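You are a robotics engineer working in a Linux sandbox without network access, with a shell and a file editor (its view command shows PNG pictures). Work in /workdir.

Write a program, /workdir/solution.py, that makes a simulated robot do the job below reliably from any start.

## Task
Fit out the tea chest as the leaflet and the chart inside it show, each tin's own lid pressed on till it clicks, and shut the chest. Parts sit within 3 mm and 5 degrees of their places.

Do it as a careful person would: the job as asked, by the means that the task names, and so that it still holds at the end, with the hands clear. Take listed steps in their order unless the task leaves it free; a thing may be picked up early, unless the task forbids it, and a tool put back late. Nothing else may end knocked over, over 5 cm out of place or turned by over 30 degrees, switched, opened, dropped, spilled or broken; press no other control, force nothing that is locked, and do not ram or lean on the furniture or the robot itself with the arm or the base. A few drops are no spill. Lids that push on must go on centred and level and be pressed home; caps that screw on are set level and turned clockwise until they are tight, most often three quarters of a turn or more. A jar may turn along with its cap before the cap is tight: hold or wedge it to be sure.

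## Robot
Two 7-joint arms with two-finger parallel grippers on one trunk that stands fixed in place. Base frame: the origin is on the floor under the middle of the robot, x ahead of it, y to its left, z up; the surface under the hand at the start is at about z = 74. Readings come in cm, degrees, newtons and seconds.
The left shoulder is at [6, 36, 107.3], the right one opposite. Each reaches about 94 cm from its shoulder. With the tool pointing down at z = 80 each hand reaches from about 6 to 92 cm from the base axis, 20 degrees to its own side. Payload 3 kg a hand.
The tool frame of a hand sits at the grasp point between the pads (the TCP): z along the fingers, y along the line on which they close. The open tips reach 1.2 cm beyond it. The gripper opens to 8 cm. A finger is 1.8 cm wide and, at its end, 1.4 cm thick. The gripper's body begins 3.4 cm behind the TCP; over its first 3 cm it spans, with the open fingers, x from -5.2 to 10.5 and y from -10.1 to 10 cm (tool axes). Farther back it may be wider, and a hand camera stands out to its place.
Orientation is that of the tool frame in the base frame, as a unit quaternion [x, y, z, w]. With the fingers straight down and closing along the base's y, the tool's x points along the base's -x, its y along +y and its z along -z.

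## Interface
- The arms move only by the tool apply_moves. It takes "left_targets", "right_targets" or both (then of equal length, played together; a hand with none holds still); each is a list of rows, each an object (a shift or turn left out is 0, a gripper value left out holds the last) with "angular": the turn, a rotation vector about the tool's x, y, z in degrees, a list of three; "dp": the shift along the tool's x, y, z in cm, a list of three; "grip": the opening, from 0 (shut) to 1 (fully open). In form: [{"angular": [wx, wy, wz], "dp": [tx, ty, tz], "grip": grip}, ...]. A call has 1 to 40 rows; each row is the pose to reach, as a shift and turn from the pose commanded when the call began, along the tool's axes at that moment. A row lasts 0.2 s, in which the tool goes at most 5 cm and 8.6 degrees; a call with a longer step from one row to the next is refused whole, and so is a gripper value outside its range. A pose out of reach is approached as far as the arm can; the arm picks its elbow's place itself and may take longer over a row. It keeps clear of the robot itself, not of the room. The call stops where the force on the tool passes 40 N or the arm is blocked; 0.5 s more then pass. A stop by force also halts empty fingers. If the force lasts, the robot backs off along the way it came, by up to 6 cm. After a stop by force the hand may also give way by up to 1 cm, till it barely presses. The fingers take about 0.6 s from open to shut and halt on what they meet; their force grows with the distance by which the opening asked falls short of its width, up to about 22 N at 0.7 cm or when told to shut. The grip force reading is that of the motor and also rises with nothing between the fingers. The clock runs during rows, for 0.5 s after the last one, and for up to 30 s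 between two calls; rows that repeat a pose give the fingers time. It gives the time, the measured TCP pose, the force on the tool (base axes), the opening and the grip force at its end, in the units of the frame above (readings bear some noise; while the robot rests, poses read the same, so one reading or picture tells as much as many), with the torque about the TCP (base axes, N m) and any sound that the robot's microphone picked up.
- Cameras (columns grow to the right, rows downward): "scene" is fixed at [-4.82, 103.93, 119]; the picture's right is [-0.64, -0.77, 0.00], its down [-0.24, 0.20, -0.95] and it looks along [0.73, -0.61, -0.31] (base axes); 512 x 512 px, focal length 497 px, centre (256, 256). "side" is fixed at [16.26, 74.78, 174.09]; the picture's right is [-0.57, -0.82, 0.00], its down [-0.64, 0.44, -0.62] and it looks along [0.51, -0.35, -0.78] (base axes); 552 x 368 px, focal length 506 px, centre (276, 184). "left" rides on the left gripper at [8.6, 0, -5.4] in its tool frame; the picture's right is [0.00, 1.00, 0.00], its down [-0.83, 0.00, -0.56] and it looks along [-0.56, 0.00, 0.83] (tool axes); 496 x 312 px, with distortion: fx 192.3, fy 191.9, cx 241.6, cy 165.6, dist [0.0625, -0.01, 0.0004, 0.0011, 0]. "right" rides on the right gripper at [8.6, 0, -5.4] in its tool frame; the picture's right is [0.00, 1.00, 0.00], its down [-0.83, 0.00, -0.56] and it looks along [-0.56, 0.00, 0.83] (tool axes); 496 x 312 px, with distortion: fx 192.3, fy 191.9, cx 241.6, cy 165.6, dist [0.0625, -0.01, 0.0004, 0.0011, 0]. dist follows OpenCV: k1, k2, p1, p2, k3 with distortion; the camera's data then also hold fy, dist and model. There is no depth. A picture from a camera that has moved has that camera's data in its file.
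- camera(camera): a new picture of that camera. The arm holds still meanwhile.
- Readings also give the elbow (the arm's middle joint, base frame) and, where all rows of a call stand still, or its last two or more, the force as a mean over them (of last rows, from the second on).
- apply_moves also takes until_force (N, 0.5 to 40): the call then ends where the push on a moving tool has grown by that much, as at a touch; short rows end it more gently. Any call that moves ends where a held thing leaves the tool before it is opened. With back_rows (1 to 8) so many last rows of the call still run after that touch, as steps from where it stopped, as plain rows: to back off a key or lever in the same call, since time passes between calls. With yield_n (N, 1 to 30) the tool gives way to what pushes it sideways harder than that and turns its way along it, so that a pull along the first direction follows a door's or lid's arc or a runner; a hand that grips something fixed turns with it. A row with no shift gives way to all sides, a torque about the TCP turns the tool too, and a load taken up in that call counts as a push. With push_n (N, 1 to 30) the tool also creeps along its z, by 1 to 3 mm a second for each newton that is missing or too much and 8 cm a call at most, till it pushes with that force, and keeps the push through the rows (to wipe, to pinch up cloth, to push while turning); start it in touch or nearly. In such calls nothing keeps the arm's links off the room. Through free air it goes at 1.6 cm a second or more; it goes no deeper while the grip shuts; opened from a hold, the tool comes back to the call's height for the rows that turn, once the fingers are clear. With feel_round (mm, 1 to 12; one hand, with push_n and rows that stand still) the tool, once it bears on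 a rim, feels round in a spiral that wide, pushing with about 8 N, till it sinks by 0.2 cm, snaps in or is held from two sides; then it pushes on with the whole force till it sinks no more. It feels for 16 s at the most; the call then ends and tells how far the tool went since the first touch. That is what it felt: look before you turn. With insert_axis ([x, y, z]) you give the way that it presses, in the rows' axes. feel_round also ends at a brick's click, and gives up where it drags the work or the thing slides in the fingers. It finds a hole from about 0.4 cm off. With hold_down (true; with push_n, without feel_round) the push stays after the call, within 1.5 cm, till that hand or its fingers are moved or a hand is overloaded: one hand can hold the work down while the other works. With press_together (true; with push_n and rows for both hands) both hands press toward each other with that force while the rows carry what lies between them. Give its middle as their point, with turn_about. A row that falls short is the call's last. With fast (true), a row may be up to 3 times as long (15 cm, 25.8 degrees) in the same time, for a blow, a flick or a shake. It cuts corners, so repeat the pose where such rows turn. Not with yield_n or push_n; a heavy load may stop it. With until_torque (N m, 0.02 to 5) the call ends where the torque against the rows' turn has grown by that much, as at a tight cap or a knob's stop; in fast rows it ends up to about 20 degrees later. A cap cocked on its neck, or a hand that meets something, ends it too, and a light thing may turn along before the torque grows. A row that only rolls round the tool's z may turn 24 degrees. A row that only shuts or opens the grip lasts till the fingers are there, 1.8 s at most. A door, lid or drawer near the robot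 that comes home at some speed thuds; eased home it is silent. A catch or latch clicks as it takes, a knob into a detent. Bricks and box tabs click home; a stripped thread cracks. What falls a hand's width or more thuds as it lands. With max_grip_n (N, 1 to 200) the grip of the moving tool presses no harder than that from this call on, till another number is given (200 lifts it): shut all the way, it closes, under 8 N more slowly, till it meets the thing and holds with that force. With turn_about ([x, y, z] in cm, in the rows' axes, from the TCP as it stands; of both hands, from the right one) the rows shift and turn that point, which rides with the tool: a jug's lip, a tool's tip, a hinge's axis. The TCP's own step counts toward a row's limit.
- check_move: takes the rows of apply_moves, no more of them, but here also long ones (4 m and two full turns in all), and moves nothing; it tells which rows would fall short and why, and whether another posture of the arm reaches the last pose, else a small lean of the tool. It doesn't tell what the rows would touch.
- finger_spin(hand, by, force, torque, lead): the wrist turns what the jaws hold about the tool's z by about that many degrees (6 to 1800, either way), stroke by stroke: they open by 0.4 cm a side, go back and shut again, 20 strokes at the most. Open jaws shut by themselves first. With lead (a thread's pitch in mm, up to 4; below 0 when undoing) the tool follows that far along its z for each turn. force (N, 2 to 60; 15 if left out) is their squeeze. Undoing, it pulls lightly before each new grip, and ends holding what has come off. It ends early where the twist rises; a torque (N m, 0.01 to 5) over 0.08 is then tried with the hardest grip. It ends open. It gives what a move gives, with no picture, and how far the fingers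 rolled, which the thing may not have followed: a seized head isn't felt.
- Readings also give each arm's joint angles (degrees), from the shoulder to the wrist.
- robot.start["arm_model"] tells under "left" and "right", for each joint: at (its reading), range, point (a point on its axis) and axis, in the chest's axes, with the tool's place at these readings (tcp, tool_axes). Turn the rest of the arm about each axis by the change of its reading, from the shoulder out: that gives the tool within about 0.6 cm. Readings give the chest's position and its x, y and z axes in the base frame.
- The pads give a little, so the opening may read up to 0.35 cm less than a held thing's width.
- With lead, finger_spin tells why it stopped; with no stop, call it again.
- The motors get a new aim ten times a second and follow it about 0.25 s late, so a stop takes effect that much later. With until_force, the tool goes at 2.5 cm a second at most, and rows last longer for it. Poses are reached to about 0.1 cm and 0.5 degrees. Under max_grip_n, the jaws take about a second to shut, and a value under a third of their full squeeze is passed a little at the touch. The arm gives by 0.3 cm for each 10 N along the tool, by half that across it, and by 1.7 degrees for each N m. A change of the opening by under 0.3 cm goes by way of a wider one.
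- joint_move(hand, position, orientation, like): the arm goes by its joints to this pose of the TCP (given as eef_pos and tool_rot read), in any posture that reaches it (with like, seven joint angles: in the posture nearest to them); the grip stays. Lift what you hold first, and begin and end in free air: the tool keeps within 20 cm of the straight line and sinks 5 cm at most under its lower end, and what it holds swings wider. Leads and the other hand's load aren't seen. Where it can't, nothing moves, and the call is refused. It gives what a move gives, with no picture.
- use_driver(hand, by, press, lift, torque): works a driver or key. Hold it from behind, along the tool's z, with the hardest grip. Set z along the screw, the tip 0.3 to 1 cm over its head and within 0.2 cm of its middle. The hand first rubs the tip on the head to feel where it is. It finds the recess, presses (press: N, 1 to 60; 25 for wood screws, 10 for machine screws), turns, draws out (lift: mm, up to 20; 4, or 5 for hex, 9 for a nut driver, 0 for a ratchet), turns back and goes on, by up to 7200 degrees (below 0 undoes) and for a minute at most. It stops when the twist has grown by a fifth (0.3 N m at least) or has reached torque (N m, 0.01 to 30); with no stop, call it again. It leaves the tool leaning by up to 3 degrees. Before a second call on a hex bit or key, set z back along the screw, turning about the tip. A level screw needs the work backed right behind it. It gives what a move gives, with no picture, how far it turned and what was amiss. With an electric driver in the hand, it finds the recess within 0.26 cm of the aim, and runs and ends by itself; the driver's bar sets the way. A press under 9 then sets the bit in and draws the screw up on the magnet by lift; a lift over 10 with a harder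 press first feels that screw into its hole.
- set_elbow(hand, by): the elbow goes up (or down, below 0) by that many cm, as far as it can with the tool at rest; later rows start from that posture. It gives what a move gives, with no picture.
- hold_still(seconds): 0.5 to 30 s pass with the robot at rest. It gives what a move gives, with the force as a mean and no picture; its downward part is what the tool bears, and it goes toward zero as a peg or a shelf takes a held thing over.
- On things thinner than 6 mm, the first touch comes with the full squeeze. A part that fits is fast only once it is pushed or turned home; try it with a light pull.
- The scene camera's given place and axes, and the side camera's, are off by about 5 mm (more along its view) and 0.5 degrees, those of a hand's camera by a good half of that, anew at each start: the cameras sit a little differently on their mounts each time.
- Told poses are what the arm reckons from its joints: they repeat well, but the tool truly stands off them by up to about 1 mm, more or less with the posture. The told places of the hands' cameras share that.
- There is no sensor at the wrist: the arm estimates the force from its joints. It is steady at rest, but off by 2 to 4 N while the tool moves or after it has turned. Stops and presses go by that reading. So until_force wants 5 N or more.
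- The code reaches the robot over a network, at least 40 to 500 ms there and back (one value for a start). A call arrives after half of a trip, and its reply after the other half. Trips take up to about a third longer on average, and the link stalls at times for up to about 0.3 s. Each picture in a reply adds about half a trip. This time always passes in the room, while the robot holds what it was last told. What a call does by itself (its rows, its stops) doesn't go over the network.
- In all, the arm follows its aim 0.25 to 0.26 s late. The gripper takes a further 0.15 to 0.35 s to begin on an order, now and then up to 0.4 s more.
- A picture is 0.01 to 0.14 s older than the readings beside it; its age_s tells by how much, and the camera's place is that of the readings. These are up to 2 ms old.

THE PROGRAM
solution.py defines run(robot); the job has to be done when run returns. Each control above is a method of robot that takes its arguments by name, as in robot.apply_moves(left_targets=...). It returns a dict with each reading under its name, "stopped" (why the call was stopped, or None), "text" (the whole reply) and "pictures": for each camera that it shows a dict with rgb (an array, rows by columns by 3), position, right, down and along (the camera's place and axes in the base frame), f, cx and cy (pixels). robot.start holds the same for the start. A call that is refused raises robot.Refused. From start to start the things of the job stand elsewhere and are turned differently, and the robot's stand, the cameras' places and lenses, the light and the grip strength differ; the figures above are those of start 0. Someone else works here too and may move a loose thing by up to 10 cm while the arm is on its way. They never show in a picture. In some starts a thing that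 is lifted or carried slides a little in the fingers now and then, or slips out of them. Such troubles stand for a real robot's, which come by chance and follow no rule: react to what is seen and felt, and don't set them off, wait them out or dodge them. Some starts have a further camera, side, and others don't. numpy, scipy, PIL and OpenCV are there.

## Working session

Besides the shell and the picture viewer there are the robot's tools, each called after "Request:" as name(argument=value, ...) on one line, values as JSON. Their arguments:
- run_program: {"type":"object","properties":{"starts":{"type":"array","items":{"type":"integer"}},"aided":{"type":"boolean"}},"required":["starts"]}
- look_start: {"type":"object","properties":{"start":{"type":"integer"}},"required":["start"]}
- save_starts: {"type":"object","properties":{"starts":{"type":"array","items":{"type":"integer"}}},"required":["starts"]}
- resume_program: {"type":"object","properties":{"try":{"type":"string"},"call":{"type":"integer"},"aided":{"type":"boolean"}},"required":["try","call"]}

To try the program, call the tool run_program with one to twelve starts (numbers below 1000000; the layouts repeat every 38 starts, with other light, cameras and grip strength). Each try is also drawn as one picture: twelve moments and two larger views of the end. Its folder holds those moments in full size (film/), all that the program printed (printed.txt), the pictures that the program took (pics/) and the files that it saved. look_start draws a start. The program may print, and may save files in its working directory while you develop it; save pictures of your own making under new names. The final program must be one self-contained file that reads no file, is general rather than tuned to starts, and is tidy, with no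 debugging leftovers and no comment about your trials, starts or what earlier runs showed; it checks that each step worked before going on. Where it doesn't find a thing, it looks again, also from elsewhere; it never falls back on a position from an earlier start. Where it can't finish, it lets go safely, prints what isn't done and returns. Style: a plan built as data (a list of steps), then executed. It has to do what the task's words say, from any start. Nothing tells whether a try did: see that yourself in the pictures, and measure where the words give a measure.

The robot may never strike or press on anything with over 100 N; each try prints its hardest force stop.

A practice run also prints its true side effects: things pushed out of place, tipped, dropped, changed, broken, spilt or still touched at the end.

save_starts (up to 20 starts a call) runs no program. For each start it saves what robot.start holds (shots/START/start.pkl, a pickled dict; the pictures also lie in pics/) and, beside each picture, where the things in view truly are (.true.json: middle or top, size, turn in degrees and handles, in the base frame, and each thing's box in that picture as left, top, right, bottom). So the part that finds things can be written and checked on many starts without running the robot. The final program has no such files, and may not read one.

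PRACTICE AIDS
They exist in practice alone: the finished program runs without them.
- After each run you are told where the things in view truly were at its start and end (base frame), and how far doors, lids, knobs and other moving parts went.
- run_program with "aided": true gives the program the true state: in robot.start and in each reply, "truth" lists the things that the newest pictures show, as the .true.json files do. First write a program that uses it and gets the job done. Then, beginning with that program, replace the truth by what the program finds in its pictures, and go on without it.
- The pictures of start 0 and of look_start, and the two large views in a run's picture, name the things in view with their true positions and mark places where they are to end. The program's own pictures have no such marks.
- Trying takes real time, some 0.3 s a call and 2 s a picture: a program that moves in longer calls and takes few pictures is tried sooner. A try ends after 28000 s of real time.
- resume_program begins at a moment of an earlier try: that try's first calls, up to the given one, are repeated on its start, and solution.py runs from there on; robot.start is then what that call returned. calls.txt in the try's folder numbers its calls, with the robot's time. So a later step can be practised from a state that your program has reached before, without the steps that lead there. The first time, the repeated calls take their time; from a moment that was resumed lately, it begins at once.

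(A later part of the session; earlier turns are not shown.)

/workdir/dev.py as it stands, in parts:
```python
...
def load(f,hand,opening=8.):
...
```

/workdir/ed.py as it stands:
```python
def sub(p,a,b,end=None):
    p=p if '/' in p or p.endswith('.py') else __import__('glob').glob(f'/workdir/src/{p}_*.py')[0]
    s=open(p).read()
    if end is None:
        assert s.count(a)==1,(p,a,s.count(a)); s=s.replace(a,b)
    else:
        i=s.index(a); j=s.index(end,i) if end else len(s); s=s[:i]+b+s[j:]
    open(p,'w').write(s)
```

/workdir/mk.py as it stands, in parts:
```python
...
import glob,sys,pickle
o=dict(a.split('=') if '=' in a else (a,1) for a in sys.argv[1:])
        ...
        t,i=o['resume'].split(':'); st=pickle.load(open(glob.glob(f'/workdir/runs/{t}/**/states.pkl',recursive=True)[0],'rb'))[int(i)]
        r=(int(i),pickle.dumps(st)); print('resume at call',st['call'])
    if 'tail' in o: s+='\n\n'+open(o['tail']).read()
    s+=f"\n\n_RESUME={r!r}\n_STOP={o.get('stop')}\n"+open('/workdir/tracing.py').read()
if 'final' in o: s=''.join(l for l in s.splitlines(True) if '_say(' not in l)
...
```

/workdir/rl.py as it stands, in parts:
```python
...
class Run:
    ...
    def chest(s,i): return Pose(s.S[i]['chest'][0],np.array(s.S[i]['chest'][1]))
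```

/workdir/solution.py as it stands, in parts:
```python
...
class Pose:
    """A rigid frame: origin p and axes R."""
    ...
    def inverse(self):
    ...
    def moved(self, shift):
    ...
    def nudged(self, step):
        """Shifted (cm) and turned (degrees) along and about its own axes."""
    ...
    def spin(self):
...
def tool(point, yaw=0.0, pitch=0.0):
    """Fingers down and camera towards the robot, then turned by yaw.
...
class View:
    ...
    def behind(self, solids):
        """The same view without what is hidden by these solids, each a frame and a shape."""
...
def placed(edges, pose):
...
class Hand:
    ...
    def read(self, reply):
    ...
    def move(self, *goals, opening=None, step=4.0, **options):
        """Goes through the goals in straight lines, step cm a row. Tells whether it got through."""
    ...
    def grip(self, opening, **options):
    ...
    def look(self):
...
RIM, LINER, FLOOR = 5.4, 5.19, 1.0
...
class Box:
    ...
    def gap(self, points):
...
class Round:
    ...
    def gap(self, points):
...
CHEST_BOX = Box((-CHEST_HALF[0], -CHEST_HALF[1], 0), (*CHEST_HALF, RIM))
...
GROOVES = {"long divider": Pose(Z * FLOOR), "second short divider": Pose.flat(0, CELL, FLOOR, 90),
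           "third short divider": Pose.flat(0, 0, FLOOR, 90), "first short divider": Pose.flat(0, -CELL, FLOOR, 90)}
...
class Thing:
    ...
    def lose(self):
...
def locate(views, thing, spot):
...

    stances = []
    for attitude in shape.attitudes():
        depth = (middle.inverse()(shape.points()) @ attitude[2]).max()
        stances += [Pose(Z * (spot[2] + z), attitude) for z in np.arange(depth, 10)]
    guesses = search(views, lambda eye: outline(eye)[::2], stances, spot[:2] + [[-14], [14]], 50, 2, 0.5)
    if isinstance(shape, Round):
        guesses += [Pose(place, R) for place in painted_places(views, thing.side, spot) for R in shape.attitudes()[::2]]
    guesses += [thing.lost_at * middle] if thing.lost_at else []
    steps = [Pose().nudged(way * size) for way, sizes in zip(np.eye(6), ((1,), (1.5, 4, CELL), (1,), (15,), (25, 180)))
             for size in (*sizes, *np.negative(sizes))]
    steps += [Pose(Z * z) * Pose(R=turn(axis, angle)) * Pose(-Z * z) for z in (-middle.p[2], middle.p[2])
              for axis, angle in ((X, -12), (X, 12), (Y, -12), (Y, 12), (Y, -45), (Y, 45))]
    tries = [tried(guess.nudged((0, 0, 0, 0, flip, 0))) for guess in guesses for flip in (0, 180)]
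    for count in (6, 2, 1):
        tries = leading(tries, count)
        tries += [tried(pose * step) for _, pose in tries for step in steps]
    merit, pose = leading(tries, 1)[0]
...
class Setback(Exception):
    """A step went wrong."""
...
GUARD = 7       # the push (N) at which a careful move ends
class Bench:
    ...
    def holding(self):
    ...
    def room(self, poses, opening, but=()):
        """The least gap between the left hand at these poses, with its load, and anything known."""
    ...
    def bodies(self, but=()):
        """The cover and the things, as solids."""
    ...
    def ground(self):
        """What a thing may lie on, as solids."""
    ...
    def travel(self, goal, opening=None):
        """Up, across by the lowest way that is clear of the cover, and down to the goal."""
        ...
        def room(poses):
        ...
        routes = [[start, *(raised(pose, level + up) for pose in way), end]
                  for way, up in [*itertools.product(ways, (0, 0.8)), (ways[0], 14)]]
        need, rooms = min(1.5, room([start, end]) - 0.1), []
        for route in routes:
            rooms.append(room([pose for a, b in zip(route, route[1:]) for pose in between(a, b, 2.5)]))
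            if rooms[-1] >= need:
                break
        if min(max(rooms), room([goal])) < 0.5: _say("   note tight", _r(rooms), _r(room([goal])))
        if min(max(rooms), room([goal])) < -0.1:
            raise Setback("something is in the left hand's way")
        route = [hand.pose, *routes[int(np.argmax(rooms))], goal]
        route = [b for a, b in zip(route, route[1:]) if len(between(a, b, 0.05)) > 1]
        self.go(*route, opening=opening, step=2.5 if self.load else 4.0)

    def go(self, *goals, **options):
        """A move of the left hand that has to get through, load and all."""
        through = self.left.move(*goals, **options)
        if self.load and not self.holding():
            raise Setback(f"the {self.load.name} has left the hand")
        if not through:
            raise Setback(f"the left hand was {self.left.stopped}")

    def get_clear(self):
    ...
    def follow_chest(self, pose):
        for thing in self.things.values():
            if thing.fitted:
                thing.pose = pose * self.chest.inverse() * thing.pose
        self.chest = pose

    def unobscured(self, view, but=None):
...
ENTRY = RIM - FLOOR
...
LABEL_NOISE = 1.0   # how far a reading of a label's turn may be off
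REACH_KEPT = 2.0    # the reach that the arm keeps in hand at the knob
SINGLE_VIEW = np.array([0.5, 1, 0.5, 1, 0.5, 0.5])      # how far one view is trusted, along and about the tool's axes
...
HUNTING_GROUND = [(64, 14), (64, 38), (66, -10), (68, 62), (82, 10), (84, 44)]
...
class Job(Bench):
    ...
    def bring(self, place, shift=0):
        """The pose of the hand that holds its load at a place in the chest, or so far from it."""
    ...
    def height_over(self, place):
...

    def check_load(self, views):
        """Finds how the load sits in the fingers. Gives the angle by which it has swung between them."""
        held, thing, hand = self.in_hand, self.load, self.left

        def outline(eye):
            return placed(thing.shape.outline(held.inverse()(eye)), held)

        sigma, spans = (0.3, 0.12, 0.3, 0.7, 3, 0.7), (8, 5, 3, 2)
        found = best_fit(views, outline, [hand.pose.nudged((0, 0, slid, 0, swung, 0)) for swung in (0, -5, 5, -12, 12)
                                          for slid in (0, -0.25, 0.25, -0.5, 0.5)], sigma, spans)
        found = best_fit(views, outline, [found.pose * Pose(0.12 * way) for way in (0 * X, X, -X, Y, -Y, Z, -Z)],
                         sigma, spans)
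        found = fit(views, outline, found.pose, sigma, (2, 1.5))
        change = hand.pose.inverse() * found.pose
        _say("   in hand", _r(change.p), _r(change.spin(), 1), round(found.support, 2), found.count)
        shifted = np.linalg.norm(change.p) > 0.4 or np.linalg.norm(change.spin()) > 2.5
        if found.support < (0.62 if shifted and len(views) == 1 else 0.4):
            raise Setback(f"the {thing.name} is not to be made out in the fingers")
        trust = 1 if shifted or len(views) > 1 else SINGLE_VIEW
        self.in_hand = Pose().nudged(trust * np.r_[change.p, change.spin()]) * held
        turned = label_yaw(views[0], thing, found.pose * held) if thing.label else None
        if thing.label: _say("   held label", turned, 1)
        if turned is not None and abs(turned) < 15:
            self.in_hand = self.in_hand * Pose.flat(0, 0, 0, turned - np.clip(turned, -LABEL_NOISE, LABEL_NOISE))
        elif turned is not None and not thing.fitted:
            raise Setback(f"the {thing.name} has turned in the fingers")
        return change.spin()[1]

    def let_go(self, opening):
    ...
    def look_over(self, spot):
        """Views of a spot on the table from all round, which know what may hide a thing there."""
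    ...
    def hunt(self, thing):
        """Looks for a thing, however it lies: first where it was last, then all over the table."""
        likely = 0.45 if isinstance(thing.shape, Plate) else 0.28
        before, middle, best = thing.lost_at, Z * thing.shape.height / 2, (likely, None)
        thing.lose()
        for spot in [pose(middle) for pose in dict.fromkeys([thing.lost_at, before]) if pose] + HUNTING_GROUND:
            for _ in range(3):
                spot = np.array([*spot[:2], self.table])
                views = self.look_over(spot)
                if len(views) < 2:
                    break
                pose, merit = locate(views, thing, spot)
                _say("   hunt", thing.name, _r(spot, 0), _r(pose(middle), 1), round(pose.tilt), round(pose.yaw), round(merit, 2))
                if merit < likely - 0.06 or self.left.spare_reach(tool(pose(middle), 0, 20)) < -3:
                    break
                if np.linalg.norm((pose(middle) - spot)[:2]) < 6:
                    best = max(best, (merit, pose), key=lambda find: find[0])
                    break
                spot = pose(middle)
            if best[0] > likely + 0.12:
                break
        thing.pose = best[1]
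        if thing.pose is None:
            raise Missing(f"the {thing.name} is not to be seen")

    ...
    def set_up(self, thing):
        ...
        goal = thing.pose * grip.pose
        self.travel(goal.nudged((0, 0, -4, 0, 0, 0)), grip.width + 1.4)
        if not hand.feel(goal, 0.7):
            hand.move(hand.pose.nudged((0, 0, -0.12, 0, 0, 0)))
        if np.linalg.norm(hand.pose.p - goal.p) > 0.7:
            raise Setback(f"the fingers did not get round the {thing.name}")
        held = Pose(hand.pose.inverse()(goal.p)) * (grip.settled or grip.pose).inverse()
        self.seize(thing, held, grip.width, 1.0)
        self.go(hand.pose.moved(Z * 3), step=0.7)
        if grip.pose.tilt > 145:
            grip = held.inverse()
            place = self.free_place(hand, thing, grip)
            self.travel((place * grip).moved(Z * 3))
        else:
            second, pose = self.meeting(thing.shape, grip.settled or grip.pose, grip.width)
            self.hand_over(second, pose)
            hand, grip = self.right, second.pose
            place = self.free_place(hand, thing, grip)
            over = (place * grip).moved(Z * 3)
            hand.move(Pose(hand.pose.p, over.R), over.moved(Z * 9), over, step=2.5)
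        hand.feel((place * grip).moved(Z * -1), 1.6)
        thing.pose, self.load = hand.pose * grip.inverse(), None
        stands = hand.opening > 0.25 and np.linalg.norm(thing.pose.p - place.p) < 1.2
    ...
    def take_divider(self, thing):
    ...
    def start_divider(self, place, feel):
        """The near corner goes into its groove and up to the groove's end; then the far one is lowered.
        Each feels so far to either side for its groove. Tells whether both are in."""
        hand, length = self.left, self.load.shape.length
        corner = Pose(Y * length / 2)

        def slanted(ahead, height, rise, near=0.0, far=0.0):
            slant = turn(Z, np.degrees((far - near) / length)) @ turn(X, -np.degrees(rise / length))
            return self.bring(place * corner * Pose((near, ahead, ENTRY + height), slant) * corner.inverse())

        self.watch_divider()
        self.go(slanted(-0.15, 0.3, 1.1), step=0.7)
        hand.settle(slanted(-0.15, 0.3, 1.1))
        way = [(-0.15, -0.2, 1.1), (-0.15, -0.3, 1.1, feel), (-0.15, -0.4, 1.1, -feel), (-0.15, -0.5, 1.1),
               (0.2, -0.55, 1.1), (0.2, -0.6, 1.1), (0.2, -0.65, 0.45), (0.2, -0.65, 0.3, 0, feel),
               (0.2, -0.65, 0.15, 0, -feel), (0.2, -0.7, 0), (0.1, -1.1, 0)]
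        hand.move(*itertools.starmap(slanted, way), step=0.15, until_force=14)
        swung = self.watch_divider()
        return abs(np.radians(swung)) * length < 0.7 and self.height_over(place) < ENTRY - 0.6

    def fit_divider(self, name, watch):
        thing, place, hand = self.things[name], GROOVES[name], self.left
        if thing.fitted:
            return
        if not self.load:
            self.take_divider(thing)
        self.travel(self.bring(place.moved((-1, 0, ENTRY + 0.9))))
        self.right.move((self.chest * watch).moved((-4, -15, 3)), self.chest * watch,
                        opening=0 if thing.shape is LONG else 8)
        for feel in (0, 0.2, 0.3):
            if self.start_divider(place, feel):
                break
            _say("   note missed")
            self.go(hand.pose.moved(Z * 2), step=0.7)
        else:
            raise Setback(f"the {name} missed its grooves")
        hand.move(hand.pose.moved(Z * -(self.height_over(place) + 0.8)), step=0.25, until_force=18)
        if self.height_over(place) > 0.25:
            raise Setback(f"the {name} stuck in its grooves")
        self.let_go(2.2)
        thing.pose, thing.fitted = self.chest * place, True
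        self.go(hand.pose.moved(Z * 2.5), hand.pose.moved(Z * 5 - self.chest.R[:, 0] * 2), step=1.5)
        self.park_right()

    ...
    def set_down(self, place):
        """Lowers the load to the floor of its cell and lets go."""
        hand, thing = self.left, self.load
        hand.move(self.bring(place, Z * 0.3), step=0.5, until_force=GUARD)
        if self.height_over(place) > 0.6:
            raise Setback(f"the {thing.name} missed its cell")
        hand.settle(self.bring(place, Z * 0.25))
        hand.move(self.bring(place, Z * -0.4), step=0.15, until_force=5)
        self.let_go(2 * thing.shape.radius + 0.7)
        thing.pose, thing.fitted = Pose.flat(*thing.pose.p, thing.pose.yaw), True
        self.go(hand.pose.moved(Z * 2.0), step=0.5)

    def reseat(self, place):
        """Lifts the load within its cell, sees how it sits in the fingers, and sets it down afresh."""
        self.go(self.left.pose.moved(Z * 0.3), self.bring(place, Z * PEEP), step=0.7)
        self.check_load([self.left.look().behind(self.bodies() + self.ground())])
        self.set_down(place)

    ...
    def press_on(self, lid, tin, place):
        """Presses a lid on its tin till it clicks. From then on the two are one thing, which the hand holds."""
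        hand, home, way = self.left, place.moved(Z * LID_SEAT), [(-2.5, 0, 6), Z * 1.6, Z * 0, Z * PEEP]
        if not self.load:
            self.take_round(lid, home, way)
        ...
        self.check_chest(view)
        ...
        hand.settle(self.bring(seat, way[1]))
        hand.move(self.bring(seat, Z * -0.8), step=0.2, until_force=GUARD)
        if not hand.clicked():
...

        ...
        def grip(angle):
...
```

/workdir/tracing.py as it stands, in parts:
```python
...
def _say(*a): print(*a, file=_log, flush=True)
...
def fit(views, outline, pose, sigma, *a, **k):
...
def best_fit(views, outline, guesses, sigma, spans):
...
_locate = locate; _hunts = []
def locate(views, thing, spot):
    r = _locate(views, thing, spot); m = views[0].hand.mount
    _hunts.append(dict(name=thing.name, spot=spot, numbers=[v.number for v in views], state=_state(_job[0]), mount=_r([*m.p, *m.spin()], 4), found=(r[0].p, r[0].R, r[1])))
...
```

```bash
cd /workdir; cp -r src tmp/src_v11; python - <<'EOF'
from ed import sub
sub('p6','''    def check_load(self, views):''','''    def check_load(self, views):
        """Finds how the load sits in the fingers. Gives the angle by which it has swung between them."""
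        held, thing, hand = self.in_hand, self.load, self.left
        sigma, views = (0.3, 0.12, 0.3, 0.7, 3, 0.7), [view.behind(self.bodies() + self.ground()) for view in views]

        def outline(eye):
            return placed(thing.shape.outline(held.inverse()(eye)), held)

        def merit(found):
            change = hand.pose.inverse() * found.pose
            return found.count * (1 - 0.25 * np.linalg.norm(change.p) - 0.01 * np.linalg.norm(change.spin()))

        def likeliest(guesses):
            return max((fit(views, outline, guess, sigma, (8, 5, 3, 2)) for guess in guesses), key=merit).pose

        pose = likeliest(hand.pose.nudged((0, 0, slid, 0, swung, 0))
                         for swung in (0, -5, 5, -12, 12) for slid in (0, -0.25, 0.25, -0.5, 0.5))
        pose = likeliest(pose * Pose(0.12 * way) for way in (0 * X, X, -X, Y, -Y, Z, -Z))
        found = fit(views, outline, pose, sigma, (2, 1.5))
''','        change = hand.pose.inverse() * found.pose\n        _say("   in hand"')
sub('p6','self.check_load([self.left.look().behind(self.bodies() + self.ground())])','self.check_load([self.left.look()])')
sub('p5','''        through = self.left.move(*goals, **options)
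        if self.load and not self.holding():
            raise Setback(f"the {self.load.name} has left the hand")
        if not through:
            raise Setback(f"the left hand was {self.left.stopped}")
''','''        if not self.attempt(*goals, **options):
            raise Setback(f"the left hand was {self.left.stopped}")

    def attempt(self, *goals, **options):
        """A move of the left hand that may be stopped, but has to keep its load. Tells whether it got through."""
        through = self.left.move(*goals, **options)
        if self.load and not self.holding():
            raise Setback(f"the {self.load.name} has left the hand")
        return through
''')
sub('p6','hand.move(*itertools.starmap(slanted, way), step=0.15, until_force=14)','self.attempt(*itertools.starmap(slanted, way), step=0.15, until_force=14)')
sub('p6','hand.move(hand.pose.moved(Z * -(self.height_over(place) + 0.8)), step=0.25, until_force=18)','self.attempt(hand.pose.moved(Z * -(self.height_over(place) + 0.8)), step=0.25, until_force=18)')
sub('p6','hand.move(self.bring(place, Z * 0.3), step=0.5, until_force=GUARD)','self.attempt(self.bring(place, Z * 0.3), step=0.5, until_force=GUARD)')
sub('p6','hand.move(self.bring(seat, Z * -0.8), step=0.2, until_force=GUARD)','self.attempt(self.bring(seat, Z * -0.8), step=0.2, until_force=GUARD)')
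sub('p5','''        if min(max(rooms), room([goal])) < -0.1:''','''        if max(rooms) < min(room([start]), 0) - 0.1 or room([goal]) < -0.1:''')
sub('p6','''        self.go(hand.pose.moved(Z * 3), step=0.7)
        if grip.pose.tilt > 145:''','''        self.go(hand.pose.moved(Z * 3), step=0.7)
        if hand.force[2] < -HEAVY:
            self.attempt(hand.pose.moved(Z * -3), step=0.7)
            self.let_go(grip.width + 1.4)
            thing.lose()
            raise Setback(f"the {thing.name} is stuck where it lies")
        if grip.pose.tilt > 145:''')
sub('p6','''REACH_KEPT =''','''HEAVY = 5.0         # no part weighs so much (N)
REACH_KEPT =''')
sub('p6','''        before, middle, best = thing.lost_at, Z * thing.shape.height / 2, (likely, None)
        thing.lose()
        for spot in [pose(middle) for pose in dict.fromkeys([thing.lost_at, before]) if pose] + HUNTING_GROUND:''','''        hints = [pose for pose in (thing.pose, thing.lost_at) if pose]
        middle, best = Z * thing.shape.height / 2, (likely, None)
        thing.lose()
        for spot in [pose(middle) for pose in hints] + HUNTING_GROUND:''')
sub('p6','''                pose, merit = locate(views, thing, spot)
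''','''                pose, merit = locate(views, thing, spot, hints)
''')
sub('p6','''                    break
                if np.linalg.norm((pose(middle) - spot)[:2]) < 6:''','''                    break
                hints.append(pose)
                if np.linalg.norm((pose(middle) - spot)[:2]) < 6:''')
sub('p4','def locate(views, thing, spot):','def locate(views, thing, spot, hints):')
sub('p4','''    guesses += [thing.lost_at * middle] if thing.lost_at else []
''','''    guesses += [pose * middle for pose in hints]
''')
sub('tracing.py','''def locate(views, thing, spot):
    r = _locate(views, thing, spot);''','''def locate(views, thing, spot, hints):
    r = _locate(views, thing, spot, hints);''')
sub('p6','''    def fit_divider(self, name, watch):''','''    def press_home(self, thing):
        """Where a lost divider has stayed in both its grooves, the fingertips press it down, its higher end first."""
        hand, plate, place = self.left, thing.shape, self.chest * GROOVES[thing.name]
        guesses = [place.nudged((0, 0, height, slant, 0, 0))
                   for height in np.arange(0, ENTRY + 0.5, 0.6) for slant in range(-9, 10, 3)]
        found = best_fit(self.look_over(place.p), plate.outline, guesses, (0.05, 0.1, 0.4, 2, 1, 0.3), (5, 3, 2))
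        heights = {side: found.pose(side * Y * plate.length / 2)[2] - place.p[2] for side in (-1, 1)}
        _say("   note grooves", heights, found.support, found.count)
        if found.support < 0.5 or max(heights.values()) > LINER - FLOOR - 0.2:
            return
        side, pressed = max(heights, key=heights.get), []
        for force in range(10, 25, 2):
            pitches = {place * tool((0, side * plate.length / 3, plate.height + 1.4), -90, pitch): pitch
                       for pitch in (15, 22, 30)}
            home = max(pitches, key=lambda pose: min(self.room([pose, pose.moved(Z * 5)], 0, [CHEST_BOX]), 0.6))
            self.travel(home.moved(Z * (ENTRY + 0.8)), 0)
            self.attempt(home.moved(Z * -0.6), step=0.3, until_force=force)
            pressed.append(hand.pose.p[2] - home.p[2] < 0.3)
            _say("   note pressed", side, hand.pose.p[2] - home.p[2])
            self.go(home.moved(Z * (ENTRY + 0.8)), step=1.2)
            if pressed[-2:] == [True, True]:
                thing.pose, thing.lost_at, thing.fitted = place, None, True
                return
            side = -side
        raise Setback(f"the {thing.name} is stuck in its grooves")

    def fit_divider(self, name, watch):''')
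sub('p6','''        if thing.fitted:
            return
        if not self.load:
            self.take_divider(thing)''','''        if thing.lost_at and not self.load and CHEST_BOX.gap(self.chest.inverse()(thing.lost_at.p) * (1, 1, 0)) < 3:
            self.press_home(thing)
        if thing.fitted:
            return
        if not self.load:
            self.take_divider(thing)''')
sub('p6','''            pitches = {place * tool((0, side * plate.length / 3, plate.height + 1.4), -90, pitch): pitch
                       for pitch in (15, 22, 30)}
            home = max(pitches, key=''','''            poses = [place * tool((0, side * plate.length / 3, plate.height + 1.4), -90, lean) for lean in (15, 22, 30)]
            home = max(poses, key=''')
sub('mk.py','''        r=(int(i),''','''        if 'lose' in o:
            n=o['lose'].replace('_',' '); st['call']=int(o['call']); st['things'][n]=(None,False); st['lost'][n]=(st['chest'][0]+[0,0,5],st['chest'][1])
        r=(int(i),''')
EOF
python mk.py final; awk 'length>120' solution.py; python mk.py resume=036_start22:3 lose=long_divider call=78 stop=5
```

```text
resume at call 78
```

Request:
resume_program(try="036_start22", call=78)

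```text
start 22: the program ran to its end; ended at 241 s after 35 calls; force stops 0; side effects: none; picture: runs/037_start22/film.png
truly, at the start (base frame, cm): tea chest middle [69.4, 26.8, 76.7], turned -95.0 degrees; long divider middle [87.5, -3.6, 76.9], turned -89.0 degrees; short divider middle [82.4, 3.8, 76.9], turned -89.0 degrees; short divider middle [82.6, -11.2, 76.9], turned -89.0 degrees; short divider middle [77.5, -3.8, 76.9], turned -89.0 degrees; green tea tin middle [72.9, 50.1, 78.0], turned -105.0 degrees; red tea tin middle [64.2, 67.4, 78.0], turned -91.0 degrees; yellow tea tin middle [82.1, 58.5, 78.0], turned -77.0 degrees; blue tea tin middle [63.9, 50.2, 78.0], turned -105.0 degrees; white tea tin middle [73.2, 67.3, 78.0], turned -91.0 degrees; purple tea tin middle [64.1, 58.8, 78.0], turned -77.0 degrees; tea infuser middle [82.2, 67.1, 78.2], turned 179.0 degrees; small honey jar middle [73.1, 58.7, 78.1], turned -91.0 degrees; green tin lid middle [70.8, -3.8, 75.6], turned -179.0 degrees; red tin lid middle [62.3, -13.1, 75.6], turned -179.0 degrees; yellow tin lid middle [62.1, 5.3, 75.6], turned -179.0 degrees
truly, at the end (base frame, cm): tea chest middle [69.4, 26.9, 76.7], turned -95.0 degrees; long divider middle [69.4, 26.9, 77.0], turned -95.0 degrees; short divider middle [69.9, 33.0, 77.0], turned -5.0 degrees; short divider middle [68.7, -17.2, 76.9], turned -90.0 degrees; short divider middle [63.6, -9.7, 76.9], turned -90.0 degrees; green tea tin middle [72.9, 50.1, 78.0], turned -105.0 degrees; red tea tin middle [64.2, 67.4, 78.0], turned -91.0 degrees; yellow tea tin middle [82.1, 58.5, 78.0], turned -77.0 degrees; blue tea tin middle [63.9, 50.2, 78.0], turned -105.0 degrees; white tea tin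 middle [73.2, 67.3, 78.0], turned -91.0 degrees; purple tea tin middle [64.1, 58.8, 78.0], turned -77.0 degrees; tea infuser middle [82.2, 67.1, 78.2], turned 179.0 degrees; small honey jar middle [73.1, 58.7, 78.1], turned -91.0 degrees; green tin lid middle [56.9, -9.7, 75.6], turned -180.0 degrees; red tin lid middle [48.5, -19.3, 75.6], turned -178.0 degrees; yellow tin lid middle [48.3, -0.6, 75.6], turned -180.0 degrees
The tea chest is fitted out and shut.
```

```bash
cd /workdir; cut -c1-210 runs/037_start22/log.txt
```

```text
=== step 3 after call 78: fit the long divider
 79 l attempt<travel<look_from n10  p[69.3, 26.9, 94.9] c[-0.06, 0.04, 20.86] h-65 F[0.6, -1.6, -1.1] w7.98   
 80 l look look_from<look_over<press_home
 81 l attempt<travel<look_from n9  p[69.4, 26.8, 95.1] c[0.05, -0.07, 21.02] h-0 F[1.8, 0.1, -2.7] w7.98   
 82 l look look_from<look_over<press_home
 83 l attempt<travel<look_from n9  p[69.4, 26.9, 95.0] c[0.03, 0.02, 20.95] h65 F[1.9, -1.7, -3.3] w7.98   
 84 l look look_from<look_over<press_home
 85 l attempt<travel<look_from n11  p[61.8, 29.6, 89.2] c[-7.78, 2.07, 15.09] h-20 F[2.0, -2.0, -1.1] w7.98   
 86 l look look_from<look_over<press_home
      fit#0 press_home<fit_divider<carry_out [80, 82, 84, 86] d[-0.01, -0.54, 2.48] r[5.0, 0.2, -0.0] -> [69.38, 26.71, 77.61] -5.2 s0.83 n447
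   note grooves {-1: np.float64(3.396210194718037), 1: np.float64(1.6746410233010351)} 0.8293135435992579 447
   note tight [0.09] 0.09
 87 l attempt<travel<press_home n10  p[68.7, 18.6, 85.6] c[0.06, -8.31, 11.52] h-95 F[0.1, -0.3, -1.3] w0.0   
 88 l attempt<press_home<fit_divider n20 {'until_force': 10} p[68.7, 18.6, 80.5] c[0.06, -8.3, 6.42] h-95 F[0.6, 2.7, 0.8] w0.0  stopped in row 20 (left hand): F 
   note pressed -1 0.020000000000010232
 89 l attempt<press_home<fit_divider n5  p[68.6, 18.6, 85.7] c[-0.05, -8.34, 11.6] h-95 F[1.6, 1.8, -0.2] w0.0   
   note tight [0.08] 0.11
 90 l attempt<travel<press_home n5  p[70.2, 35.1, 85.7] c[0.01, 8.32, 11.59] h-95 F[0.6, -0.2, 0.5] w0.0   
 91 l attempt<press_home<fit_divider n20 {'until_force': 12} p[70.1, 35.1, 80.5] c[-0.05, 8.25, 6.46] h-95 F[-2.9, -0.6, 1.7] w0.0  stopped in row 20 (left hand): F 
   note pressed 1 0.060000000000016485
 92 l attempt<press_home<fit_divider n5  p[70.3, 35.3, 85.6] c[0.11, 8.44, 11.54] h-95 F[-0.3, 0.7, -0.6] w0.0   
    cpu 3.3
=== step 4 after call 92: fit the second short divider
   note tight [-0.07] 5.36
 93 l attempt<travel<look_from n9  p[64.8, 1.7, 86.9] c[-2.31, -25.5, 12.83] h-39 F[-0.3, -2.0, -0.7] w8.01   
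 94 l look look_from<take_divider<fit_divider
      fit#1 take_divider<fit_divider<carry_out [94] d[-0.14, -0.05, 0.0] r[0.0, 0.0, -0.3] -> [68.65, -2.15, 74.97] 0.2 s0.99 n69
 95 l attempt<travel<look_from n8  p[68.7, -0.1, 82.0] c[1.73, -26.89, 7.94] h-90 F[-1.8, 1.5, -0.6] w2.81   
 96 l look look_from<take_divider<fit_divider
      fit#2 take_divider<fit_divider<carry_out [94, 96] d[-0.06, 0.02, 0.0] r[0.0, 0.0, 0.0] -> [68.59, -2.13, 74.97] 0.2 s0.98 n139 
 97 l attempt<take_divider<fit_divider n1  p[68.6, -0.1, 80.8] c[1.62, -26.89, 6.73] h-90 F[-1.3, 2.7, -0.1] w2.81   
 98 l attempt<pick<take_divider n5 {'until_force': 7} p[68.6, -0.2, 78.5] c[1.6, -27.01, 4.42] h-90 F[-0.2, 0.3, 1.1] w2.81   
 99 l grip<seize<pick n1  p[68.6, -0.2, 78.5] c[1.61, -26.98, 4.41] h-90 F[0.9, -1.5, -1.6] w0.55   
100 l attempt<pick<take_divider n3  p[68.6, -0.1, 80.5] c[1.63, -26.92, 6.42] h-90 F[0.6, -2.6, -1.6] w0.55   
101 l attempt<travel<fit_divider n26  p[66.9, 33.2, 83.8] c[-3.03, 6.06, 9.77] h-5 F[2.3, -2.9, -0.8] w0.57   
102 r fit_divider<carry_out n13  p[61.4, 16.7, 85.0] c[-7.02, -10.86, 10.92] h60 F[-1.3, -0.7, 0.0] w8.01 : [27.89, -18.01, 123.51]  
103 l look watch_divider<start_divider<fit_divider
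104 r look watch_divider<start_divider<fit_divider
      fit#3 check_chest<watch_divider<start_divider [103] d[-0.03, 0.07, 0.03] r[0.0, 0.0, -0.1] -> [69.37, 26.94, 74.1] -5.2 s0.78 n161 
      fit#4 watch_divider<start_divider<fit_divider [104] d[0.0, 0.0, 0.0] r[0.0, 0.0, 0.0] -> [69.37, 26.94, 74.07] -5.2 s0.79 n227 mount [0.02, 0.25, -0.17] [0.19, 0.2, -0.06]
      fit#5 likeliest<check_load<watch_divider [103, 104] d[0.06, 0.1, 0.0] r[-0.1, -0.2, -0.1] -> [66.88, 33.28, 83.82] 174.9 s0.84 n101 
      fit#6 likeliest<check_load<watch_divider [103, 104] d[0.06, 0.1, 0.25] r[-0.1, -0.3, -0.1] -> [66.87, 33.28, 83.83] 174.9 s0.83 n100 
      fit#7 likeliest<check_load<watch_divider [103, 104] d[0.04, 0.11, -0.23] r[-0.1, 0.2, -0.2] -> [66.89, 33.28, 83.81] 174.9 s0.85 n101 
      fit#8 likeliest<check_load<watch_divider [103, 104] d[0.06, 0.1, 0.49] r[-0.1, -0.3, -0.1] -> [66.87, 33.28, 83.83] 174.9 s0.82 n98 
      fit#9 likeliest<check_load<watch_divider [103, 104] d[0.04, 0.11, -0.47] r[-0.1, 0.4, -0.2] -> [66.9, 33.28, 83.8] 174.9 s0.81 n96 
      fit#10 likeliest<check_load<watch_divider [103, 104] d[0.06, 0.1, -0.01] r[-0.1, 4.6, -0.1] -> [66.87, 33.28, 83.82] 174.9 s0.83 n100 
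      fit#11 likeliest<check_load<watch_divider [103, 104] d[0.09, 0.1, 0.24] r[-0.1, 4.6, -0.1] -> [66.87, 33.28, 83.83] 174.9 s0.84 n101 
      fit#12 likeliest<check_load<watch_divider [103, 104] d[0.04, 0.1, -0.25] r[-0.1, 4.5, -0.1] -> [66.87, 33.28, 83.82] 174.9 s0.83 n100 
      fit#13 likeliest<check_load<watch_divider [103, 104] d[0.11, 0.1, 0.49] r[-0.1, 4.6, -0.1] -> [66.86, 33.28, 83.83] 174.9 s0.83 n100 
      fit#14 likeliest<check_load<watch_divider [103, 104] d[0.02, 0.1, -0.5] r[-0.1, 4.5, -0.1] -> [66.87, 33.28, 83.82] 174.9 s0.82 n99 
      fit#15 likeliest<check_load<watch_divider [103, 104] d[0.03, 0.1, 0.02] r[-0.1, -4.4, -0.2] -> [66.9, 33.28, 83.81] 174.9 s0.81 n95 
      fit#16 likeliest<check_load<watch_divider [103, 104] d[0.01, 0.1, 0.27] r[-0.1, -4.3, -0.2] -> [66.9, 33.28, 83.82] 174.9 s0.81 n96 
      fit#17 likeliest<check_load<watch_divider [103, 104] d[0.07, 0.1, -0.21] r[-0.1, -4.3, -0.1] -> [66.89, 33.27, 83.8] 174.8 s0.78 n90 
      fit#18 likeliest<check_load<watch_divider [103, 104] d[-0.01, 0.1, 0.51] r[-0.1, -4.3, -0.2] -> [66.9, 33.28, 83.82] 174.9 s0.81 n96 
      fit#19 likeliest<check_load<watch_divider [103, 104] d[0.11, 0.08, -0.35] r[-0.0, -2.3, 0.1] -> [66.89, 33.26, 83.68] 174.6 s0.56 n60 
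      fit#20 likeliest<check_load<watch_divider [103, 104] d[0.12, 0.1, -0.21] r[-0.2, 2.9, -0.1] -> [66.72, 33.29, 83.97] 174.8 s0.42 n51 
      fit#21 likeliest<check_load<watch_divider [103, 104] d[0.08, 0.1, -0.1] r[-0.1, 3.8, -0.1] -> [66.75, 33.29, 84.13] 174.9 s0.42 n51 
      fit#22 likeliest<check_load<watch_divider [103, 104] d[0.19, 0.08, -0.05] r[-0.1, 6.7, 0.1] -> [66.8, 33.27, 83.56] 174.6 s0.53 n68 
      fit#23 likeliest<check_load<watch_divider [103, 104] d[0.17, 0.11, 0.02] r[-0.0, 3.2, -0.1] -> [66.66, 33.3, 84.23] 174.9 s0.44 n53 
      fit#24 likeliest<check_load<watch_divider [103, 104] d[0.13, 0.09, -0.24] r[-0.1, 7.1, 0.1] -> [66.83, 33.27, 83.52] 174.7 s0.57 n72 
      fit#25 likeliest<check_load<watch_divider [103, 104] d[-0.08, 0.07, 0.1] r[0.1, -3.3, 0.2] -> [67.01, 33.24, 83.75] 174.6 s0.49 n50 
      fit#26 likeliest<check_load<watch_divider [103, 104] d[-0.0, 0.07, 0.08] r[0.1, -7.2, 0.3] -> [66.87, 33.25, 84.0] 174.5 s0.53 n55 
      fit#27 likeliest<check_load<watch_divider [103, 104] d[-0.09, 0.08, 0.07] r[0.1, 0.4, 0.2] -> [67.09, 33.23, 83.53] 174.6 s0.39 n40 
      fit#28 likeliest<check_load<watch_divider [103, 104] d[-0.2, 0.08, 0.04] r[0.0, -4.7, 0.2] -> [66.99, 33.25, 84.29] 174.6 s0.50 n50 
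      fit#29 likeliest<check_load<watch_divider [103, 104] d[0.02, 0.08, 0.04] r[0.1, -0.5, 0.2] -> [67.04, 33.24, 83.32] 174.6 s0.48 n50 
      fit#30 likeliest<check_load<watch_divider [103, 104] d[-0.0, 0.0, -0.0] r[-0.0, -0.0, -0.0] -> [66.89, 33.28, 83.81] 175.0 s0.83 n99 
      fit#31 likeliest<check_load<watch_divider [103, 104] d[-0.12, 0.0, -0.01] r[-0.0, -0.1, -0.0] -> [66.89, 33.28, 83.81] 174.9 s0.82 n98 
      fit#32 likeliest<check_load<watch_divider [103, 104] d[0.12, 0.0, -0.01] r[-0.0, -0.2, -0.0] -> [66.89, 33.28, 83.82] 174.9 s0.82 n97 
      fit#33 likeliest<check_load<watch_divider [103, 104] d[0.0, -0.12, -0.01] r[-0.0, -0.1, -0.0] -> [66.89, 33.28, 83.81] 175.0 s0.82 n98 
      fit#34 likeliest<check_load<watch_divider [103, 104] d[0.0, 0.12, -0.01] r[-0.0, -0.2, 0.0] -> [66.89, 33.28, 83.82] 174.9 s0.85 n101 
      fit#35 likeliest<check_load<watch_divider [103, 104] d[-0.0, 0.0, -0.12] r[-0.0, 0.0, -0.0] -> [66.9, 33.28, 83.81] 174.9 s0.82 n98 
      fit#36 likeliest<check_load<watch_divider [103, 104] d[0.01, -0.0, 0.11] r[-0.0, -0.2, 0.0] -> [66.88, 33.28, 83.82] 174.9 s0.83 n99 
      fit#37 check_load<watch_divider<start_divider [103, 104] d[0.01, 0.0, -0.01] r[0.0, -0.1, 0.0] -> [66.88, 33.28, 83.82] 174.9 s0.83 n99 
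   in hand [0.05, 0.11, 0.01] [-0.2, -0.1, -0.1] 0.83 99
105 l attempt<start_divider<fit_divider n4  p[67.9, 33.2, 83.6] c[-2.0, 6.14, 9.58] h-5 F[1.0, -2.1, -2.7] w0.57   
106 l settle<start_divider<fit_divider n1  p[67.9, 33.2, 83.6] c[-2.04, 6.15, 9.57] h-5 F[1.3, -2.1, -1.5] w0.57   
107 l attempt<start_divider<fit_divider n33 {'until_force': 14} p[67.9, 33.2, 82.0] c[-2.06, 6.09, 7.9] h-5 F[-0.3, 0.9, -0.5] w0.57   
108 l look watch_divider<start_divider<fit_divider
109 r look watch_divider<start_divider<fit_divider
      fit#38 check_chest<watch_divider<start_divider [108] d[-0.02, 0.02, 0.0] r[0.0, 0.0, 0.1] -> [69.35, 26.96, 74.07] -5.1 s0.69 n109 
      fit#39 watch_divider<start_divider<fit_divider [109] d[0.0, 0.0, 0.0] r[0.0, 0.0, 0.0] -> [69.35, 26.96, 74.07] -5.1 s0.78 n208 mount [0.05, 0.29, -0.16] [0.24, 0.13, 0.04]
      fit#40 likeliest<check_load<watch_divider [108, 109] d[-0.12, -0.06, -0.05] r[-0.2, 0.1, -0.1] -> [67.97, 33.12, 82.05] 175.0 s0.74 n80 
      fit#41 likeliest<check_load<watch_divider [108, 109] d[-0.12, -0.06, 0.19] r[-0.2, 0.2, -0.1] -> [67.97, 33.12, 82.06] 175.0 s0.73 n79 
      fit#42 likeliest<check_load<watch_divider [108, 109] d[-0.12, -0.06, -0.3] r[-0.1, 0.1, -0.1] -> [67.97, 33.12, 82.04] 175.0 s0.72 n78 
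      fit#43 likeliest<check_load<watch_divider [108, 109] d[-0.12, -0.06, 0.43] r[-0.1, 0.2, -0.1] -> [67.96, 33.12, 82.07] 175.0 s0.75 n82 
      fit#44 likeliest<check_load<watch_divider [108, 109] d[-0.12, -0.06, -0.5] r[-0.2, 1.0, -0.1] -> [67.98, 33.12, 82.01] 175.0 s0.70 n75 
      fit#45 likeliest<check_load<watch_divider [108, 109] d[-0.12, -0.06, -0.03] r[-0.2, 5.0, -0.1] -> [67.96, 33.12, 82.04] 175.0 s0.73 n79 
      fit#46 likeliest<check_load<watch_divider [108, 109] d[-0.1, -0.06, 0.21] r[-0.1, 5.0, -0.1] -> [67.96, 33.12, 82.05] 175.0 s0.73 n79 
      fit#47 likeliest<check_load<watch_divider [108, 109] d[-0.14, -0.06, -0.27] r[-0.1, 4.9, -0.1] -> [67.96, 33.12, 82.03] 175.0 s0.73 n79 
      fit#48 likeliest<check_load<watch_divider [108, 109] d[-0.08, -0.07, 0.45] r[-0.1, 4.9, -0.1] -> [67.96, 33.12, 82.06] 175.0 s0.75 n81 
      fit#49 likeliest<check_load<watch_divider [108, 109] d[0.12, -0.06, -0.16] r[-0.1, 1.0, -0.1] -> [67.83, 33.13, 81.6] 175.0 s0.60 n63 
      fit#50 likeliest<check_load<watch_divider [108, 109] d[-0.12, -0.06, -0.03] r[-0.1, -3.6, -0.1] -> [67.97, 33.12, 82.02] 175.0 s0.69 n73 
      fit#51 likeliest<check_load<watch_divider [108, 109] d[-0.2, -0.06, 0.08] r[-0.1, -0.2, -0.2] -> [68.01, 33.12, 82.17] 175.1 s0.57 n54 
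      fit#52 likeliest<check_load<watch_divider [108, 109] d[-0.07, -0.05, -0.08] r[-0.1, 1.0, -0.2] -> [67.99, 33.13, 81.82] 175.1 s0.51 n47 
      fit#53 likeliest<check_load<watch_divider [108, 109] d[-0.16, -0.06, 0.41] r[-0.1, -4.6, -0.1] -> [67.96, 33.12, 82.08] 175.0 s0.72 n78 
      fit#54 likeliest<check_load<watch_divider [108, 109] d[0.02, -0.05, -0.04] r[-0.2, -0.0, -0.3] -> [67.97, 33.13, 81.52] 175.2 s0.47 n43 
      fit#55 likeliest<check_load<watch_divider [108, 109] d[0.04, -0.03, -0.2] r[0.0, 6.7, -0.4] -> [67.74, 33.17, 82.13] 175.3 s0.49 n54 
      fit#56 likeliest<check_load<watch_divider [108, 109] d[0.12, -0.08, -0.09] r[0.1, 4.8, 0.2] -> [67.65, 33.12, 82.24] 174.6 s0.46 n50 
      fit#57 likeliest<check_load<watch_divider [108, 109] d[0.27, -0.06, 0.18] r[0.0, 5.9, -0.1] -> [67.77, 33.14, 81.45] 174.9 s0.56 n60 
      fit#58 likeliest<check_load<watch_divider [108, 109] d[0.19, -0.08, 0.09] r[0.2, 3.7, 0.1] -> [67.61, 33.14, 82.29] 174.7 s0.50 n54 
      fit#59 likeliest<check_load<watch_divider [108, 109] d[0.31, -0.06, 0.13] r[-0.0, 4.1, -0.2] -> [67.78, 33.15, 81.24] 175.0 s0.50 n52 
      fit#60 likeliest<check_load<watch_divider [108, 109] d[-0.18, -0.06, 0.05] r[0.0, -0.3, -0.2] -> [68.05, 33.11, 81.93] 175.1 s0.43 n40 
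      fit#61 likeliest<check_load<watch_divider [108, 109] d[-0.18, -0.07, 0.12] r[0.1, -2.9, -0.1] -> [67.98, 33.11, 82.1] 175.0 s0.47 n45 
      fit#62 likeliest<check_load<watch_divider [108, 109] d[-0.19, -0.05, -0.07] r[-0.1, 0.7, -0.3] -> [68.12, 33.12, 81.81] 175.2 s0.45 n40 
      fit#63 likeliest<check_load<watch_divider [108, 109] d[-0.28, -0.06, 0.23] r[0.0, -3.0, -0.1] -> [68.02, 33.11, 82.24] 175.0 s0.49 n48 
      fit#64 likeliest<check_load<watch_divider [108, 109] d[-0.11, -0.05, -0.04] r[-0.1, 1.5, -0.3] -> [68.1, 33.12, 81.53] 175.3 s0.48 n43 
      fit#65 likeliest<check_load<watch_divider [108, 109] d[-0.0, -0.0, 0.02] r[-0.1, -0.1, 0.0] -> [67.97, 33.11, 82.06] 175.0 s0.73 n79 
      fit#66 likeliest<check_load<watch_divider [108, 109] d[-0.12, -0.0, 0.02] r[-0.1, -0.1, 0.0] -> [67.97, 33.12, 82.05] 175.0 s0.73 n79 
      fit#67 likeliest<check_load<watch_divider [108, 109] d[0.11, -0.0, 0.01] r[-0.1, -0.1, 0.0] -> [67.98, 33.11, 82.06] 175.0 s0.73 n79 
      fit#68 likeliest<check_load<watch_divider [108, 109] d[-0.0, -0.12, 0.01] r[-0.1, -0.1, -0.0] -> [67.97, 33.12, 82.06] 175.0 s0.73 n79 
      fit#69 likeliest<check_load<watch_divider [108, 109] d[-0.0, 0.12, 0.01] r[-0.1, -0.1, 0.0] -> [67.97, 33.11, 82.06] 175.0 s0.73 n79 
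      fit#70 likeliest<check_load<watch_divider [108, 109] d[-0.0, -0.0, -0.1] r[-0.1, -0.1, 0.0] -> [67.97, 33.12, 82.05] 175.0 s0.73 n79 
      fit#71 likeliest<check_load<watch_divider [108, 109] d[-0.0, -0.0, 0.13] r[-0.1, -0.1, 0.0] -> [67.97, 33.12, 82.06] 175.0 s0.73 n79 
      fit#72 check_load<watch_divider<start_divider [108, 109] d[-0.01, 0.0, -0.01] r[-0.1, 0.1, -0.0] -> [67.98, 33.12, 82.06] 175.0 s0.76 n81 
   in hand [-0.14, -0.06, -0.06] [-0.3, 0.2, -0.1] 0.76 81
110 l attempt<fit_divider<carry_out n18 {'until_force': 18} p[67.9, 33.2, 78.6] c[-2.03, 6.08, 4.51] h-5 F[1.8, 2.2, 1.3] w0.57  stopped in row 18 (left hand): F 
111 l grip<let_go<fit_divider n1  p[67.9, 33.2, 78.6] c[-2.03, 6.08, 4.51] h-5 F[0.8, 2.2, -0.2] w2.16   
112 l attempt<fit_divider<carry_out n5  p[66.0, 33.4, 83.5] c[-3.92, 6.12, 9.41] h-5 F[2.4, 1.5, -0.3] w2.16   
113 r park_right<fit_divider<carry_out n13  p[35.0, -19.0, 104.9] c[-30.06, -48.86, 30.82] h-0 F[1.0, -0.6, -0.9] w8.01 : [-6.9, -39.1, 137.09]  
    cpu 2.4
```

```bash
cd /workdir && cat mk.py && wc -l src/*.py && python mk.py final && wc -l solution.py && awk 'length>120' solution.py | head && python -c "import ast;ast.parse(open('solution.py').read())"
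```

```text
# mk.py [final] [resume=TRY:STEP] [stop=STEP] [tail=FILE]
import glob,sys,pickle
o=dict(a.split('=') if '=' in a else (a,1) for a in sys.argv[1:])
s='\n\n'.join(open(f).read() for f in sorted(glob.glob('/workdir/src/p*.py')))
if 'final' not in o:
    r=None
    if 'resume' in o:
        t,i=o['resume'].split(':'); st=pickle.load(open(glob.glob(f'/workdir/runs/{t}/**/states.pkl',recursive=True)[0],'rb'))[int(i)]
        if 'lose' in o:
            n=o['lose'].replace('_',' '); st['call']=int(o['call']); st['things'][n]=(None,False); st['lost'][n]=(st['chest'][0]+[0,0,5],st['chest'][1])
        r=(int(i),pickle.dumps(st)); print('resume at call',st['call'])
    if 'tail' in o: s+='\n\n'+open(o['tail']).read()
    s+=f"\n\n_RESUME={r!r}\n_STOP={o.get('stop')}\n"+open('/workdir/tracing.py').read()
if 'final' in o: s=''.join(l for l in s.splitlines(True) if '_say(' not in l)
open('/workdir/solution.py','w').write(s); compile(s,'s','exec')
  329 src/p1_core.py
   79 src/p2_hand.py
  355 src/p3_shapes.py
  155 src/p4_things.py
  309 src/p5_cell.py
  696 src/p6_job.py
   46 src/p9_plan.py
 1969 total
1965 solution.py
```

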